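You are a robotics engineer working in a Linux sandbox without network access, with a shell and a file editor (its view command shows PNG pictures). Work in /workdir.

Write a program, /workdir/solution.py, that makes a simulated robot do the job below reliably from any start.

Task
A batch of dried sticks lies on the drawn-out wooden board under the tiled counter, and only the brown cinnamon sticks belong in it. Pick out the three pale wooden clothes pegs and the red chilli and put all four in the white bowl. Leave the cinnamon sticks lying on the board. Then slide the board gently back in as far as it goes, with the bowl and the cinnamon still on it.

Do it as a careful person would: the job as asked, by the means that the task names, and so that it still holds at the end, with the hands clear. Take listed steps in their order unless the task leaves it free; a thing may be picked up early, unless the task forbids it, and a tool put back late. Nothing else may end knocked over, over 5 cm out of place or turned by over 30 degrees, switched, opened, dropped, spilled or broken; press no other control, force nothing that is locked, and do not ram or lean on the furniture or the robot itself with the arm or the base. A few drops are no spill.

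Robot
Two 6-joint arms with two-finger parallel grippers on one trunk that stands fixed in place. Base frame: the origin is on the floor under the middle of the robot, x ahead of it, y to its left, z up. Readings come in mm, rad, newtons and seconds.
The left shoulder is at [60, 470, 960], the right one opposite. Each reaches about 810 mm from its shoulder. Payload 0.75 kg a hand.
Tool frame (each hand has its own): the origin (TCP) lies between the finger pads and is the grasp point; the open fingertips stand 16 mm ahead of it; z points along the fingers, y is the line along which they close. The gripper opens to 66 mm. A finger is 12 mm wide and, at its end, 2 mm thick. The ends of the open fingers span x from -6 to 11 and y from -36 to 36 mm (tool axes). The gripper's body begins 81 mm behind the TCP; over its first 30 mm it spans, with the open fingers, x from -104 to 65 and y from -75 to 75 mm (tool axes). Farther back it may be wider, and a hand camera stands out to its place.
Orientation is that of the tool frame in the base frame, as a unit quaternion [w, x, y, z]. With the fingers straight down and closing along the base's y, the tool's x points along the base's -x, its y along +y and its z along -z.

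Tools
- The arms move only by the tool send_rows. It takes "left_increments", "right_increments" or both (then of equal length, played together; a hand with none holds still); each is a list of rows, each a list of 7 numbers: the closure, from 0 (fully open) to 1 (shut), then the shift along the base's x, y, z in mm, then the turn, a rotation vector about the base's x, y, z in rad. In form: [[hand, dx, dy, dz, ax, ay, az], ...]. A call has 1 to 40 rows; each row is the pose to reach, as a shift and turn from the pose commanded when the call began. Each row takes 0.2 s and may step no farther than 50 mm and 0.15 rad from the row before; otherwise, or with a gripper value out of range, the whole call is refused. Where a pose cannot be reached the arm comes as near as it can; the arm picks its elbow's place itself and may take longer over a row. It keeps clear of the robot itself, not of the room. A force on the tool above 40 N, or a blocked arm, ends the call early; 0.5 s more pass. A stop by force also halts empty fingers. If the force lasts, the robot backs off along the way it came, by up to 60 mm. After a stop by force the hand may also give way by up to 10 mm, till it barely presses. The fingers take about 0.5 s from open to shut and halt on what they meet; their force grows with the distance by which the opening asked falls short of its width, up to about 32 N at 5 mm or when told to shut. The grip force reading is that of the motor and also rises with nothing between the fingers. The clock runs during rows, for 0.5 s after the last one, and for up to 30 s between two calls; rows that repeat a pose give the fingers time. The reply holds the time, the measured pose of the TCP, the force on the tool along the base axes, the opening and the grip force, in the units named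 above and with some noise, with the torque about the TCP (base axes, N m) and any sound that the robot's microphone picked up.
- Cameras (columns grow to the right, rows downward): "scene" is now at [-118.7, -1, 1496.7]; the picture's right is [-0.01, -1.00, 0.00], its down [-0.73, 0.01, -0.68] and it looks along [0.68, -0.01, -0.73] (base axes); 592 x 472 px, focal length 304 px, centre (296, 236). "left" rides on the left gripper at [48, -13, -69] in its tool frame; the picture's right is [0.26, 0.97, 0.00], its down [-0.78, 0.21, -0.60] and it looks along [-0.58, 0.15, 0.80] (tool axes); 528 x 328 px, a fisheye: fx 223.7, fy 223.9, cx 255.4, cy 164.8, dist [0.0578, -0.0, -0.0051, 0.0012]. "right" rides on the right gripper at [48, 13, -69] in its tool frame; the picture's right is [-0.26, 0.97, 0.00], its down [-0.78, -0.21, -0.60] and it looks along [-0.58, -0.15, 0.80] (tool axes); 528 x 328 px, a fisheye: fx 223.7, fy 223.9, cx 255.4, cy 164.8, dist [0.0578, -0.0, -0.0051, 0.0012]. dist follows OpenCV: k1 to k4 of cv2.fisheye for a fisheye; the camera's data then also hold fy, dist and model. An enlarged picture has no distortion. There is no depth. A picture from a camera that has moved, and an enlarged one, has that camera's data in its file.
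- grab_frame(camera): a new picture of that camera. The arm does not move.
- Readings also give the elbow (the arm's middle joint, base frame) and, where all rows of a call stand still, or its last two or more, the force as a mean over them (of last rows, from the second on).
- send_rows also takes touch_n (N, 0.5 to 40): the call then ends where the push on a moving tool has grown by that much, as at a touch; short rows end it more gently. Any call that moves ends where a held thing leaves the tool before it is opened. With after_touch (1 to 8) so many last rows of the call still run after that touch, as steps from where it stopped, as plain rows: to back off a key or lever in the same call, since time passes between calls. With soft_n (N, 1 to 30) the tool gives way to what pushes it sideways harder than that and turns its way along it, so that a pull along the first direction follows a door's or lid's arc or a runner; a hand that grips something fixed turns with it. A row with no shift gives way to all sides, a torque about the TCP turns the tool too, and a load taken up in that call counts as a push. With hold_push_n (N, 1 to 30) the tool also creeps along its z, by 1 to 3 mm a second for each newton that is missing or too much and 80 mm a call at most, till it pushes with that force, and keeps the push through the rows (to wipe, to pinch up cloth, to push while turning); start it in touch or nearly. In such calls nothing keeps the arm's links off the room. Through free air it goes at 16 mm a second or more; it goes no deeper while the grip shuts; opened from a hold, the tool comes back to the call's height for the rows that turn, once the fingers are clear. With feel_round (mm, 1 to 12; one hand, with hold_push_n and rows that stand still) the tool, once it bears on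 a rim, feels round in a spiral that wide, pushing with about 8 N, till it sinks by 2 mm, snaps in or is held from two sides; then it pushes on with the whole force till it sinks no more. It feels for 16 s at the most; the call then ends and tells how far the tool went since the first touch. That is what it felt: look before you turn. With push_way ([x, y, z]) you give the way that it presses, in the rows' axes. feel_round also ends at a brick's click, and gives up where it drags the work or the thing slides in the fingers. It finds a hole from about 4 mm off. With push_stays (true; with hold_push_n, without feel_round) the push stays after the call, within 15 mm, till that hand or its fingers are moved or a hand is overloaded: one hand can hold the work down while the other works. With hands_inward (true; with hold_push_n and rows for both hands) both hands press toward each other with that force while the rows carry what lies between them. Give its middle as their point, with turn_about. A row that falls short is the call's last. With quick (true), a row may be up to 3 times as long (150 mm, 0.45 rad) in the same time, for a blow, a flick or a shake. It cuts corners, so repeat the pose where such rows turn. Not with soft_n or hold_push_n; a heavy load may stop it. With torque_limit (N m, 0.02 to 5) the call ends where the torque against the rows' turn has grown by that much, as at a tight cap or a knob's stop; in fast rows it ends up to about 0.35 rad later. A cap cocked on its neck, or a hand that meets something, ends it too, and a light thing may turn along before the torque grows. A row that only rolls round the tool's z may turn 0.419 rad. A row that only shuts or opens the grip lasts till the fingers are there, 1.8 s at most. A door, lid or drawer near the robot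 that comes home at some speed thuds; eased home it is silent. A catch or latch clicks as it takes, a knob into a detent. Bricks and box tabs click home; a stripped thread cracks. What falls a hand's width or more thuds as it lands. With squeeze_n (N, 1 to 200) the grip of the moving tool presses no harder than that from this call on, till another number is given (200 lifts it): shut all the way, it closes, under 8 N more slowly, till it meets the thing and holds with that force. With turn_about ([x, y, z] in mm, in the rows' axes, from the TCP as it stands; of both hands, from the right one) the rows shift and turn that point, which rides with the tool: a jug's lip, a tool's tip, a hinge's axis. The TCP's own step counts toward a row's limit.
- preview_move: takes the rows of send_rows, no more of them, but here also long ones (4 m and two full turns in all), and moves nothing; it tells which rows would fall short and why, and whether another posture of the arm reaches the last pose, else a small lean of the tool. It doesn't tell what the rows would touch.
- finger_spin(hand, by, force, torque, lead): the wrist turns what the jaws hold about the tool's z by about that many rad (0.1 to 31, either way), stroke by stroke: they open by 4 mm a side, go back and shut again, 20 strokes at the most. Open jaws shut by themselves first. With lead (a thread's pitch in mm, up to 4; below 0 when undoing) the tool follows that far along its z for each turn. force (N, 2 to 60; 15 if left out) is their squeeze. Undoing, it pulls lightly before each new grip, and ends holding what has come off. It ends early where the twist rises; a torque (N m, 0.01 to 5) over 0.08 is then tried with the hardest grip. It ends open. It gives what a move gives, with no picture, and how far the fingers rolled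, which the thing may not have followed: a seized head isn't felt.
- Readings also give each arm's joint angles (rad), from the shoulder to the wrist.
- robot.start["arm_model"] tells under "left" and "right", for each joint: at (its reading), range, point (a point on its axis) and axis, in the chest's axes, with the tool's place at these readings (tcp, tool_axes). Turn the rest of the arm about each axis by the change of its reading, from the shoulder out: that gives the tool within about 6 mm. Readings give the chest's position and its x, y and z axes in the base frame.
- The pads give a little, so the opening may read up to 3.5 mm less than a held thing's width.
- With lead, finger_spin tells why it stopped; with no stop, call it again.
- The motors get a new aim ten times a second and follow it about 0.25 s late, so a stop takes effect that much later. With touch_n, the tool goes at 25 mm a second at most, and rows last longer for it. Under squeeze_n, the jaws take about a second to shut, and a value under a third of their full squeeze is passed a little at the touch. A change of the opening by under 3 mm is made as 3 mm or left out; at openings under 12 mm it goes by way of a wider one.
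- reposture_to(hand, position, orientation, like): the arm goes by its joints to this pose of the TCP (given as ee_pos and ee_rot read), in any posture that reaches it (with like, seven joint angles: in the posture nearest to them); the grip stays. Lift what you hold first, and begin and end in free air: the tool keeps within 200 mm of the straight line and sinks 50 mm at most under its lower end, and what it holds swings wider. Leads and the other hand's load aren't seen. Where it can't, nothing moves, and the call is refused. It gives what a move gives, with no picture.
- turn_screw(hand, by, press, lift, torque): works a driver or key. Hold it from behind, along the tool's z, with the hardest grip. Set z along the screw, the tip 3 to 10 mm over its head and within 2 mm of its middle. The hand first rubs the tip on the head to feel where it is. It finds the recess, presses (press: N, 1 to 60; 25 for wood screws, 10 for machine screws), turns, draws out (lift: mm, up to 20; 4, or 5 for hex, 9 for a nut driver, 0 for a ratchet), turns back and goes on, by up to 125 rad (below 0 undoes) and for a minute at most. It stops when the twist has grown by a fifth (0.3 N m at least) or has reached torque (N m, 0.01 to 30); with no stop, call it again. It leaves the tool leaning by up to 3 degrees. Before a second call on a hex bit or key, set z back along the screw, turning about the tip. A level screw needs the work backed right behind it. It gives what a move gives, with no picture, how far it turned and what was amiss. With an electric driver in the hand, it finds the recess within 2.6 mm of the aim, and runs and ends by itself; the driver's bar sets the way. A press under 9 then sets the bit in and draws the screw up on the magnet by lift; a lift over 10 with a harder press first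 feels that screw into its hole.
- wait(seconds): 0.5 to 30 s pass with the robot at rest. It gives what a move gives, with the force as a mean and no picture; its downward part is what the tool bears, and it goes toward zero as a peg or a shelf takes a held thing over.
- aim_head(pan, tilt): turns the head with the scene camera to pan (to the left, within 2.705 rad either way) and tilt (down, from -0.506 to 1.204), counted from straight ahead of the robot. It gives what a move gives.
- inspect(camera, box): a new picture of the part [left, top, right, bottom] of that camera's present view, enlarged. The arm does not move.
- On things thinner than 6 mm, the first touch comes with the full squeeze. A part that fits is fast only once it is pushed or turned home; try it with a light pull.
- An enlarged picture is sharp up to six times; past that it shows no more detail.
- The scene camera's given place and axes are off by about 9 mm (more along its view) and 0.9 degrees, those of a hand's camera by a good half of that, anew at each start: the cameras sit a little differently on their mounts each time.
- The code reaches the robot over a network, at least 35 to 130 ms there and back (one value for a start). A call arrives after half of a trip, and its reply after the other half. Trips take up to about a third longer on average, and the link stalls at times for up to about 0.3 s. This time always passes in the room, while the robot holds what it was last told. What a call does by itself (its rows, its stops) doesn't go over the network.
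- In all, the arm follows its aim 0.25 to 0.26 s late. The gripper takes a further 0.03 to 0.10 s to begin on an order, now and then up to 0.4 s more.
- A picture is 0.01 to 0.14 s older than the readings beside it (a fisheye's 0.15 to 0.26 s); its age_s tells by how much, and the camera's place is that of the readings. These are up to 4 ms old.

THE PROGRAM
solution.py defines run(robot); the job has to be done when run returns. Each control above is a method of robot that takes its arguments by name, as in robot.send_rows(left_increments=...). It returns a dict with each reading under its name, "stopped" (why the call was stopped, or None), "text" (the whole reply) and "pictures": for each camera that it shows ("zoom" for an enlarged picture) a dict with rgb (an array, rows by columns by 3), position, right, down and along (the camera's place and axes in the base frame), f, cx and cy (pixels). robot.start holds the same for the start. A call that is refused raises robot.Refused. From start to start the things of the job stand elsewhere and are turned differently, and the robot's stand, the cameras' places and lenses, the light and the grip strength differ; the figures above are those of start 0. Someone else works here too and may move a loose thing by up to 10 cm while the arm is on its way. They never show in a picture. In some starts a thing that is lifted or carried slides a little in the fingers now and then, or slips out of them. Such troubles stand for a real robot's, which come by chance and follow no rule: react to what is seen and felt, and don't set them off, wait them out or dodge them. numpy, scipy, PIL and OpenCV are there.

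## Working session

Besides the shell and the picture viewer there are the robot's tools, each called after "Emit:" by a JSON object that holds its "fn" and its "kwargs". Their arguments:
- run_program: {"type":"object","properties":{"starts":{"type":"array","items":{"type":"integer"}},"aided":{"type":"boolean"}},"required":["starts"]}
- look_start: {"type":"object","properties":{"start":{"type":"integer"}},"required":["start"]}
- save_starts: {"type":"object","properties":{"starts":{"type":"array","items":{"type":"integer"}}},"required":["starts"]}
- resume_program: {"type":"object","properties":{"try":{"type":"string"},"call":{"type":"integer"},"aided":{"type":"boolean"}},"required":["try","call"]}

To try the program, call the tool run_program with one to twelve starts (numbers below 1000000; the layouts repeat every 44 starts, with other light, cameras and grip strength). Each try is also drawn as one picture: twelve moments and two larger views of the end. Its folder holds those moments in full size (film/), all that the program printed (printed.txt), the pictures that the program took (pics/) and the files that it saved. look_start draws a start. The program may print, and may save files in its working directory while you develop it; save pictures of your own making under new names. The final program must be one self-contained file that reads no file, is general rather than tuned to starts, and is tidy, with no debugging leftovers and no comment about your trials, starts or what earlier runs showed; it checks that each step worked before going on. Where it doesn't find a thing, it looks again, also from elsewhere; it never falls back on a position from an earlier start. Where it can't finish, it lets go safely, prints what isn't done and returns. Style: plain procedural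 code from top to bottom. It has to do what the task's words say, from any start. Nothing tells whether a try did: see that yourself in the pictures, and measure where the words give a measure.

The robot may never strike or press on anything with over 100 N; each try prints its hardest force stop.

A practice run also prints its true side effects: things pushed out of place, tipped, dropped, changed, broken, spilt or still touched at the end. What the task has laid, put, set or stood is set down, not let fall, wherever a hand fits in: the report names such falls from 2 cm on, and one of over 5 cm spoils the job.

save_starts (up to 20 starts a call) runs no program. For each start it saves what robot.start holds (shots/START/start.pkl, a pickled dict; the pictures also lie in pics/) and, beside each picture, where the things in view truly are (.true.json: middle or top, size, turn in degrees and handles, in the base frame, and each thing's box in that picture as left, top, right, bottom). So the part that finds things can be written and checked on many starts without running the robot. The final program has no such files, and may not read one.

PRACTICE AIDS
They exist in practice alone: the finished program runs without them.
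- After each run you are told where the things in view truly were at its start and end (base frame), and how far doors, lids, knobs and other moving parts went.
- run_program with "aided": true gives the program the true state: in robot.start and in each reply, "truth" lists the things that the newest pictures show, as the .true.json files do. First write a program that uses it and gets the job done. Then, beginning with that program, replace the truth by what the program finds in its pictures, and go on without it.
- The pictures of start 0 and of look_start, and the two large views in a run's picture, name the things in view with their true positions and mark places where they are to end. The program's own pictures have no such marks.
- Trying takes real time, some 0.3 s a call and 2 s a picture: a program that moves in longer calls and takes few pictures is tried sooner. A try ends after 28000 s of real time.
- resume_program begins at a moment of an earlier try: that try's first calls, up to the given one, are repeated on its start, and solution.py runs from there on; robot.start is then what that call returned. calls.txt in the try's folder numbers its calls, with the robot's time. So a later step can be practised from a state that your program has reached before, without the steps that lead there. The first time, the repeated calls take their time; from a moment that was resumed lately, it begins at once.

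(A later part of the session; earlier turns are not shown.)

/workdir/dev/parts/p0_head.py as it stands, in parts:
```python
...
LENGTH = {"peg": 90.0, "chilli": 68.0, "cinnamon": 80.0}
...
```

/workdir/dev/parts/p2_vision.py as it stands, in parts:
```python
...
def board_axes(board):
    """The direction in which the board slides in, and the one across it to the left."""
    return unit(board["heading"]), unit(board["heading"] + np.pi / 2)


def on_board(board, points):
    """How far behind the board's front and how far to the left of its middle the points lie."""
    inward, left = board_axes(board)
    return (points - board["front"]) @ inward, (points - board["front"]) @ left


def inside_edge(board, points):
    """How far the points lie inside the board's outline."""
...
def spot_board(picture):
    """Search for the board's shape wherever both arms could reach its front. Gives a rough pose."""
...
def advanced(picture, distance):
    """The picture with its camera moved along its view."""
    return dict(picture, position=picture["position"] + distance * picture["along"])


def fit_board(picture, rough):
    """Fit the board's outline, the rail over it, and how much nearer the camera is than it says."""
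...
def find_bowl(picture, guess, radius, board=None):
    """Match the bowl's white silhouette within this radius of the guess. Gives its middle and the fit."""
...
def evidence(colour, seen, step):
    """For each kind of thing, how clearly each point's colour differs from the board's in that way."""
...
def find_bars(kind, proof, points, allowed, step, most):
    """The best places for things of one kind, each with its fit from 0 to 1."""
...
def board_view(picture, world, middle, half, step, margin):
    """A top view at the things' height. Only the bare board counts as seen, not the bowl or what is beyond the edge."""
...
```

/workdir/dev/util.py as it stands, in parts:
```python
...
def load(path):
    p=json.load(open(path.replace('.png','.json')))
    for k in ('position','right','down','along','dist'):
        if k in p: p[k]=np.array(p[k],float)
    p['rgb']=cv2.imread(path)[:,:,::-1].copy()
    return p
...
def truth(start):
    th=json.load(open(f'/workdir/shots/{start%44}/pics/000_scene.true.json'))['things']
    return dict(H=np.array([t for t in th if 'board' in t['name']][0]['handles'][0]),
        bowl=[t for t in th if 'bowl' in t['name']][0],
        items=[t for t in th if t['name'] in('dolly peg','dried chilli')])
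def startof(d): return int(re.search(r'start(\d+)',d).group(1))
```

```bash
cd /workdir; cat > dev/tv.py <<'EOF'
exec(open('/workdir/dev/env.py').read())
for d in sorted(glob.glob('/workdir/runs/012_*'),key=util.startof):
    s=util.startof(d); T=util.truth(s)
    full=util.load(sorted(glob.glob(d+'/pics/*_scene.png'))[1]); p=util.load(sorted(glob.glob(d+'/pics/*_zoom.png'))[0])
    r=spot_board(full); b=fit_board(p,r); p=advanced(p,b['advance'])
    b['bowl'],bf=find_bowl(p,b['front']+230*board_axes(b)[0],330,b)
    step=1.5; pts,col,seen=board_view(p,b,b['front']+230*board_axes(b)[0],390.,step,5.); pr=evidence(col,seen,step)
    f={k:find_bars(k,pr[k],pts,inside_edge(b,pts)>0,step,5) for k in LENGTH}
    tb=dict(front=T['H'],heading=np.pi/4)
    print(s,'fit',(b['front']-T['H']).round()[:2],np.degrees(b['heading']).round(1),round(b['counter']),round(b['advance']),round(b['fit'],2),
      'bowl',(np.array(on_board(b,b['bowl']))-on_board(tb,np.array(T['bowl']['centre']))).round(1),round(bf,2),{k:[round(float(t['fit']),2) for t in f[k]] for k in LENGTH})
EOF
python3 dev/tv.py; python3 dev/tp.py | cut -c1-260
```

```text
3 fit [ 1. 15.] 45.1 471 -2 0.98 bowl [ 1.7 -1.9] 0.89 {'peg': [0.76, 0.65, 0.62, 0.01, 0.0], 'chilli': [0.47, 0.0, 0.0, 0.0, 0.0], 'cinnamon': [0.73, 0.68, 0.0, 0.0, 0.0]}
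7 fit [43. -6.] 45.9 464 45 0.88 bowl [-0.6  2.2] 0.91 {'peg': [0.74, 0.74, 0.72, 0.01, -0.01], 'chilli': [0.75, 0.0, 0.0, 0.0, 0.0], 'cinnamon': [0.75, 0.58, 0.0, 0.0, -0.0]}
9 fit [  4. -11.] 44.6 464 7 1.02 bowl [-0.2 -0.3] 0.93 {'peg': [0.67, 0.65, 0.58, 0.03, -0.02], 'chilli': [0.49, 0.0, 0.0, 0.0, 0.0], 'cinnamon': [0.77, 0.66, 0.0, 0.0, 0.0]}
14 fit [-16.  -4.] 45.1 463 -33 1.03 bowl [ 1.4 -0.5] 0.86 {'peg': [0.75, 0.73, 0.62, 0.0, -0.02], 'chilli': [0.68, 0.0, 0.0, 0.0, 0.0], 'cinnamon': [0.73, 0.69, 0.0, 0.0, 0.0]}
20 fit [10. -8.] 45.8 461 6 0.99 bowl [-0.4  3.3] 0.92 {'peg': [0.76, 0.74, 0.61, 0.0, 0.0], 'chilli': [0.72, 0.0, 0.0, 0.0, 0.0], 'cinnamon': [0.63, 0.6, 0.0, 0.0, 0.0]}
22 fit [10. -9.] 44.5 462 10 1.0 bowl [-0.6  0.7] 0.92 {'peg': [0.79, 0.76, 0.72, -0.02, -0.02], 'chilli': [0.61, 0.0, 0.0, 0.0, 0.0], 'cinnamon': [0.69, 0.56, 0.0, 0.0, 0.0]}
23 fit [16. -2.] 45.9 460 -7 0.96 bowl [0.4 3.6] 0.9 {'peg': [0.81, 0.77, 0.7, -0.0, -0.01], 'chilli': [0.75, 0.0, 0.0, 0.0, 0.0], 'cinnamon': [0.64, 0.61, 0.0, 0.0, 0.0]}
29 fit [-16. -13.] 45.1 461 2 0.97 bowl [ 0.8 -1.6] 0.9 {'peg': [0.75, 0.73, 0.73, 0.04, 0.01], 'chilli': [0.5, 0.0, 0.0, 0.0, 0.0], 'cinnamon': [0.75, 0.74, 0.0, 0.0, 0.0]}
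33 fit [-18. -10.] 43.4 468 -34 0.99 bowl [ 1.4 -3.6] 0.89 {'peg': [0.71, 0.64, 0.63, 0.01, -0.01], 'chilli': [0.79, 0.0, 0.0, 0.0, 0.0], 'cinnamon': [0.79, 0.73, 0.0, 0.0, 0.0]}
38 fit [-10.   1.] 43.5 470 -3 0.94 bowl [ 1.1 -3.2] 0.91 {'peg': [0.69, 0.68, 0.48, 0.02, -0.02], 'chilli': [0.78, 0.0, 0.0, 0.0, 0.0], 'cinnamon': [0.78, 0.73, 0.0, 0.0, 0.0]}
41 fit [-23.  -1.] 45.0 463 -3 0.95 bowl [ 2.  -3.4] 0.89 {'peg': [0.73, 0.69, 0.6, 0.02, -0.03], 'chilli': [0.57, 0.0, 0.0, 0.0, 0.0], 'cinnamon': [0.78, 0.73, 0.0, 0.0, 0.0]}
43 fit [-13.  -2.] 44.9 464 -11 0.95 bowl [ 0.5 -2. ] 0.88 {'peg': [0.78, 0.71, 0.66, 0.34, 0.25], 'chilli': [0.53, 0.0, 0.0, 0.0, 0.0], 'cinnamon': [0.55, 0.53, 0.0, 0.0, 0.0]}
0 0 rel l2.4 rinf | c 0.1/0.9 (s0 p10 r0 o0 w46) | p 0.0/inf (s0 p20 r0 o0 w46) | p 0.0/inf (s0 p20 r0 o0 w46) | p inf/1.4 (s12 p45 r0 o-12 w46) | rim 0.6 inf | push 1.6 v138 (15, 25) 0.6s
1 0 rel linf r3.8 | c 1.0/0.0 (s0 p28 r0 o0 w46) | p 0.0/inf (s0 p20 r0 o0 w46) | p 2.7/15.7 (s-24 p34 r-8 o0 w46) | p inf/8.8 (s35 p40 r15 o12 w46) | rim 2.1 0.1 | push 1.6 v138 (15, 25) 0.6s
2 0 rel l1.9 rinf | c 0.0/2.4 (s0 p20 r0 o0 w46) | p 0.0/5.6 (s0 p20 r0 o0 w46) | p 0.0/inf (s0 p20 r0 o0 w46) | p inf/0.2 (s0 p34 r0 o0 w46) | rim 0.8 inf | push 1.6 v138 (15, 25) 0.6s
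3 0 rel l4.9 r1.8 | c 0.2/0.1 (s0 p28 r0 o0 w46) | p 0.0/0.5 (s0 p20 r0 o0 w46) | p 0.0/inf (s0 p20 r0 o0 w46) | p inf/3.4 (s24 p45 r8 o12 w46) | rim 1.0 0.1 | push 1.7 v148 (15, 25) 0.7s
4 0 rel l4.9 rinf | c 0.3/0.0 (s0 p20 r0 o0 w46) | p 0.0/inf (s0 p20 r0 o0 w46) | p 0.0/inf (s0 p20 r0 o0 w46) | p inf/0.5 (s-12 p40 r0 o0 w46) | rim 1.0 2.9 | push 1.7 v148 (15, 25) 0.6s
5 0 rel linf r6.9 | c 1.5/2.4 (s24 p45 r0 o0 w46) | p 0.0/inf (s0 p20 r0 o0 w46) | p 0.0/6.1 (s0 p20 r0 o0 w46) | p inf/3.2 (s24 p40 r8 o12 w46) | rim 1.6 0.4 | push 1.7 v148 (15, 25) 0.6s
6 0 rel l5.7 r7.4 | c 0.0/1.0 (s0 p20 r0 o0 w46) | p 0.0/2.4 (s0 p20 r0 o0 w46) | p 0.0/2.3 (s0 p20 r0 o0 w46) | p inf/2.1 (s24 p28 r8 o0 w46) | rim 0.7 0.4 | push 1.6 v138 (15, 25) 0.7s
7 0 rel l5.2 rinf | c 0.0/1.1 (s0 p20 r0 o0 w46) | p 0.0/2.0 (s0 p20 r0 o0 w46) | p 0.0/inf (s0 p20 r0 o0 w46) | p 0.7/0.7 (s12 p40 r0 o0 w46) | rim 1.0 2.3 | push 1.7 v148 (15, 25) 0.8s
8 0 rel l4.8 r1.0 | c 0.0/0.3 (s0 p20 r0 o0 w46) | p 0.2/10.3 (s12 p20 r0 o0 w46) | p 0.0/inf (s0 p20 r0 o0 w46) | p inf/0.0 (s0 p28 r0 o0 w46) | rim 0.9 0.1 | push 1.7 v148 (15, 25) 0.6s
9 0 rel l6.9 rinf | c 0.0/1.4 (s0 p20 r0 o0 w46) | p 0.0/inf (s0 p20 r0 o0 w46) | p 1.3/inf (s0 p10 r8 o0 w46) | p inf/7.5 (s-35 p45 r-8 o-23 w46) | rim 1.1 inf | push 1.7 v148 (15, 25) 0.5s
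10 2 rel l5.3 rinf | c 0.0/0.3 (s0 p20 r0 o0 w46) | p 0.0/1.2 (s0 p20 r0 o0 w46) | p 0.0/inf (s0 p20 r0 o0 w46) | p inf/0.0 (s0 p28 r0 o0 w46) | rim 0.7 1.7 | push 1.6 v138 (15, 25) 0.7s
11 0 rel l3.4 r1.3 | c 0.0/0.9 (s0 p20 r0 o0 w46) | p 0.2/2.4 (s0 p34 r0 o0 w46) | p 1.2/inf (s-12 p28 r0 o-12 w46) | p inf/0.0 (s0 p28 r0 o0 w46) | rim 0.8 0.0 | push 1.7 v148 (15, 25) 0.7s
12 0 rel l6.9 rinf | c 0.5/0.3 (s0 p40 r0 o0 w46) | p 0.0/inf (s0 p20 r0 o0 w46) | p 1.3/inf (s0 p10 r8 o0 w46) | p inf/5.2 (s-35 p45 r-8 o-12 w46) | rim 1.1 inf | push 1.7 v148 (15, 25) 0.6s
13 1 rel l3.2 r1.0 | c 0.0/0.3 (s0 p20 r0 o0 w46) | p 0.0/2.7 (s0 p20 r0 o0 w46) | p 0.0/inf (s0 p20 r0 o0 w46) | p inf/0.0 (s0 p20 r0 o0 w46) | rim 0.8 0.1 | push 1.7 v148 (15, 25) 0.7s
14 2 rel l1.0 r10.6 | c 0.0/0.0 (s0 p20 r0 o0 w46) | p 0.0/3.2 (s0 p20 r0 o0 w46) | p 0.0/9.2 (s0 p20 r0 o0 w46) | p inf/0.8 (s-12 p45 r0 o0 w46) | rim 0.2 1.1 | push 1.6 v138 (15, 25) 0.7s
15 0 rel l1.2 r5.2 | c 0.0/inf (s0 p20 r0 o0 w46) | p 0.0/0.6 (s0 p20 r0 o0 w46) | p 0.0/inf (s0 p20 r0 o0 w46) | p inf/0.0 (s0 p28 r0 o0 w46) | rim 0.7 0.1 | push 1.6 v138 (15, 25) 0.6s
16 0 rel l4.2 r3.2 | c 0.0/inf (s0 p20 r0 o0 w46) | p 0.0/0.5 (s0 p20 r0 o0 w46) | p 0.0/inf (s0 p20 r0 o0 w46) | p inf/1.5 (s-24 p45 r0 o0 w46) | rim 0.9 0.0 | push 1.6 v138 (15, 25) 0.6s
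17 0 rel l3.2 r6.8 | c 0.0/0.0 (s0 p20 r0 o0 w46) | p 0.0/2.4 (s0 p20 r0 o0 w46) | p 0.0/inf (s0 p20 r0 o0 w46) | p inf/0.0 (s0 p28 r0 o0 w46) | rim 0.8 0.3 | push 1.7 v148 (15, 25) 0.7s
18 0 rel l4.8 r9.7 | c 0.0/inf (s0 p28 r0 o0 w46) | p 0.0/0.0 (s0 p20 r0 o0 w46) | p 0.3/11.7 (s0 p20 r0 o0 w34) | p 9.0/0.5 (s-12 p40 r0 o0 w46) | rim 1.0 1.1 | push 1.7 v148 (15, 25) 0.7s
19 0 rel l1.3 rinf | c 0.0/1.9 (s0 p20 r0 o0 w46) | p 0.0/0.9 (s0 p20 r0 o0 w46) | p 0.0/inf (s0 p20 r0 o0 w46) | p inf/0.5 (s-12 p40 r0 o0 w46) | rim 0.8 5.9 | push 1.6 v138 (15, 25) 0.7s
20 2 rel l4.5 r1.0 | c 0.0/0.5 (s0 p20 r0 o0 w46) | p 0.0/0.3 (s0 p20 r0 o0 w46) | p 2.8/inf (s35 p45 r0 o0 w46) | p inf/1.4 (s0 p10 r8 o0 w46) | rim 0.8 0.0 | push 1.7 v148 (15, 25) 0.8s
21 0 rel l7.3 rinf | c 0.0/6.1 (s0 p20 r0 o0 w46) | p 0.0/inf (s0 p20 r0 o0 w46) | p 0.0/inf (s0 p20 r0 o0 w46) | p inf/3.4 (s-35 p45 r0 o0 w46) | rim 1.1 inf | push 1.6 v138 (15, 25) 0.6s
22 0 rel l5.3 rinf | c 0.6/1.2 (s0 p40 r0 o0 w34) | p 0.0/4.7 (s0 p20 r0 o0 w46) | p 0.0/inf (s0 p20 r0 o0 w46) | p inf/0.0 (s0 p28 r0 o0 w46) | rim 1.0 inf | push 1.7 v148 (15, 25) 0.7s
23 0 rel l4.3 r1.9 | c 0.0/2.9 (s0 p20 r0 o0 w46) | p 0.0/8.5 (s0 p20 r0 o0 w46) | p 1.2/inf (s-12 p40 r0 o-12 w46) | p inf/6.3 (s35 p34 r8 o23 w46) | rim 0.9 0.0 | push 1.6 v138 (15, 25) 0.7s
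24 0 rel l4.7 r1.0 | c 0.0/3.9 (s0 p20 r0 o0 w46) | p 1.4/inf (s-12 p28 r-8 o0 w46) | p 0.0/inf (s0 p20 r0 o0 w46) | p inf/0.6 (s-12 p40 r0 o0 w46) | rim 0.8 0.1 | push 1.7 v148 (15, 25) 0.7s
25 0 rel l4.3 r2.5 | c 0.0/0.1 (s0 p20 r0 o0 w46) | p 0.0/inf (s0 p20 r0 o0 w46) | p 0.1/12.6 (s0 p20 r0 o0 w46) | p inf/4.1 (s35 p28 r8 o12 w46) | rim 0.9 0.0 | push 1.6 v138 (15, 25) 0.7s
26 0 rel linf r3.2 | c 0.0/4.0 (s0 p20 r0 o0 w46) | p 0.0/0.8 (s0 p20 r0 o0 w46) | p 0.0/inf (s0 p20 r0 o0 w46) | p inf/9.9 (s35 p40 r15 o23 w46) | rim 2.0 0.1 | push 1.6 v138 (15, 25) 0.6s
27 0 rel l3.8 r4.7 | c 0.0/0.8 (s0 p20 r0 o0 w46) | p 0.0/6.3 (s0 p20 r0 o0 w46) | p 0.3/inf (s0 p10 r0 o0 w46) | p inf/0.1 (s0 p34 r0 o0 w46) | rim 0.9 0.0 | push 1.7 v148 (15, 25) 0.7s
28 0 rel l1.9 rinf | c 0.0/6.7 (s0 p20 r0 o0 w46) | p 0.0/2.3 (s0 p20 r0 o0 w46) | p 0.0/inf (s0 p20 r0 o0 w46) | p inf/0.1 (s0 p34 r0 o0 w46) | rim 0.7 1.3 | push 1.6 v138 (15, 25) 0.6s
29 1 rel l8.0 r5.5 | c 0.0/1.8 (s0 p20 r0 o0 w46) | p 0.3/2.6 (s0 p20 r0 o0 w34) | p 0.0/2.1 (s0 p20 r0 o0 w46) | p inf/1.0 (s24 p28 r0 o0 w46) | rim 1.2 0.1 | push 1.7 v148 (15, 25) 0.7s
30 0 rel l4.0 r7.7 | c 0.0/0.1 (s0 p20 r0 o0 w46) | p 0.0/inf (s0 p20 r0 o0 w46) | p 0.6/inf (s0 p20 r0 o0 w34) | p inf/3.9 (s35 p40 r8 o0 w46) | rim 0.9 0.7 | push 1.6 v138 (15, 25) 0.6s
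31 0 rel l5.0 rinf | c 0.0/3.9 (s0 p20 r0 o0 w46) | p 0.0/inf (s0 p20 r0 o0 w46) | p 0.1/inf (s0 p10 r0 o0 w46) | p inf/5.1 (s35 p45 r8 o12 w46) | rim 1.0 3.0 | push 1.6 v138 (15, 25) 0.5s
32 0 rel l5.1 rinf | c 0.1/0.0 (s0 p20 r0 o0 w46) | p 0.0/2.2 (s0 p20 r0 o0 w46) | p 0.0/inf (s0 p20 r0 o0 w46) | p inf/0.0 (s0 p20 r0 o0 w46) | rim 1.0 1.1 | push 1.7 v148 (15, 25) 0.7s
33 2 rel l1.0 r5.3 | c 0.0/7.8 (s0 p20 r0 o0 w46) | p 0.0/16.2 (s0 p20 r0 o0 w46) | p 0.2/inf (s12 p20 r0 o0 w46) | p inf/4.3 (s35 p40 r8 o12 w46) | rim 0.2 0.4 | push 1.6 v138 (15, 25) 0.6s
34 0 rel l1.1 r6.2 | c 0.3/1.5 (s12 p28 r0 o0 w46) | p 0.6/13.2 (s0 p20 r0 o-12 w46) | p 0.0/inf (s-0 p20 r0 o0 w46) | p inf/0.4 (s12 p34 r0 o0 w46) | rim 0.5 0.3 | push 1.6 v138 (15, 25) 0.7s
35 0 rel l5.3 rinf | c 0.0/0.0 (s0 p20 r0 o0 w46) | p 0.0/6.7 (s0 p20 r0 o0 w46) | p 0.0/inf (s0 p20 r0 o0 w46) | p inf/0.0 (s0 p28 r0 o0 w46) | rim 1.0 inf | push 1.7 v148 (15, 25) 0.7s
36 0 rel l6.1 rinf | c 0.0/0.0 (s0 p20 r0 o0 w46) | p 0.0/inf (s0 p20 r0 o0 w46) | p 0.0/inf (s0 p20 r0 o0 w46) | p inf/0.8 (s-12 p45 r0 o0 w46) | rim 1.0 inf | push 1.6 v138 (15, 25) 0.6s
37 0 rel l3.2 r4.6 | c 0.0/5.9 (s0 p20 r0 o0 w46) | p 0.0/inf (s0 p20 r0 o0 w46) | p 0.0/inf (s0 p20 r0 o0 w46) | p inf/0.3 (s12 p34 r0 o0 w46) | rim 0.8 0.1 | push 1.7 v148 (15, 25) 0.6s
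38 2 rel l4.8 rinf | c 0.0/0.2 (s0 p20 r0 o0 w46) | p 0.0/1.0 (s0 p20 r0 o0 w46) | p 0.0/3.6 (s0 p20 r0 o0 w46) | p inf/0.2 (s12 p20 r0 o0 w46) | rim 1.0 1.1 | push 1.7 v148 (15, 25) 0.8s
39 0 rel l7.3 rinf | c 0.0/inf (s0 p20 r0 o0 w46) | p 0.0/inf (s0 p20 r0 o0 w46) | p 1.7/inf (s12 p10 r8 o0 w46) | p inf/2.4 (s-24 p45 r0 o-12 w46) | rim 1.2 inf | push 1.7 v148 (15, 25) 0.5s
40 0 rel l6.3 rinf | c 0.0/3.3 (s0 p20 r0 o0 w46) | p 0.3/inf (s0 p28 r0 o0 w34) | p 0.0/inf (s0 p20 r0 o0 w46) | p inf/2.3 (s24 p45 r0 o-12 w46) | rim 1.0 inf | push 1.6 v138 (15, 25) 0.6s
41 1 rel l3.6 r1.0 | c 1.2/inf (s-12 p40 r0 o-9 w46) | p 0.0/0.0 (s0 p20 r0 o0 w46) | p 0.0/10.0 (s0 p20 r0 o0 w46) | p inf/0.1 (s0 p34 r0 o0 w46) | rim 0.8 0.0 | push 1.7 v148 (15, 25) 0.7s
42 1 rel l1.9 r10.9 | c 0.2/0.9 (s0 p10 r0 o0 w46) | p 0.0/3.7 (s0 p20 r0 o0 w46) | p 0.0/inf (s0 p20 r0 o0 w46) | p inf/0.0 (s0 p20 r0 o0 w46) | rim 0.7 1.1 | push 1.7 v148 (15, 25) 0.7s
43 2 rel l1.0 r1.0 | c 0.4/4.4 (s12 p34 r0 o0 w46) | p 0.4/8.8 (s0 p20 r0 o0 w34) | p 0.0/inf (s0 p20 r0 o0 w46) | p inf/0.0 (s0 p20 r0 o0 w46) | rim 0.1 0.1 | push 1.7 v148 (15, 25) 0.7s
```

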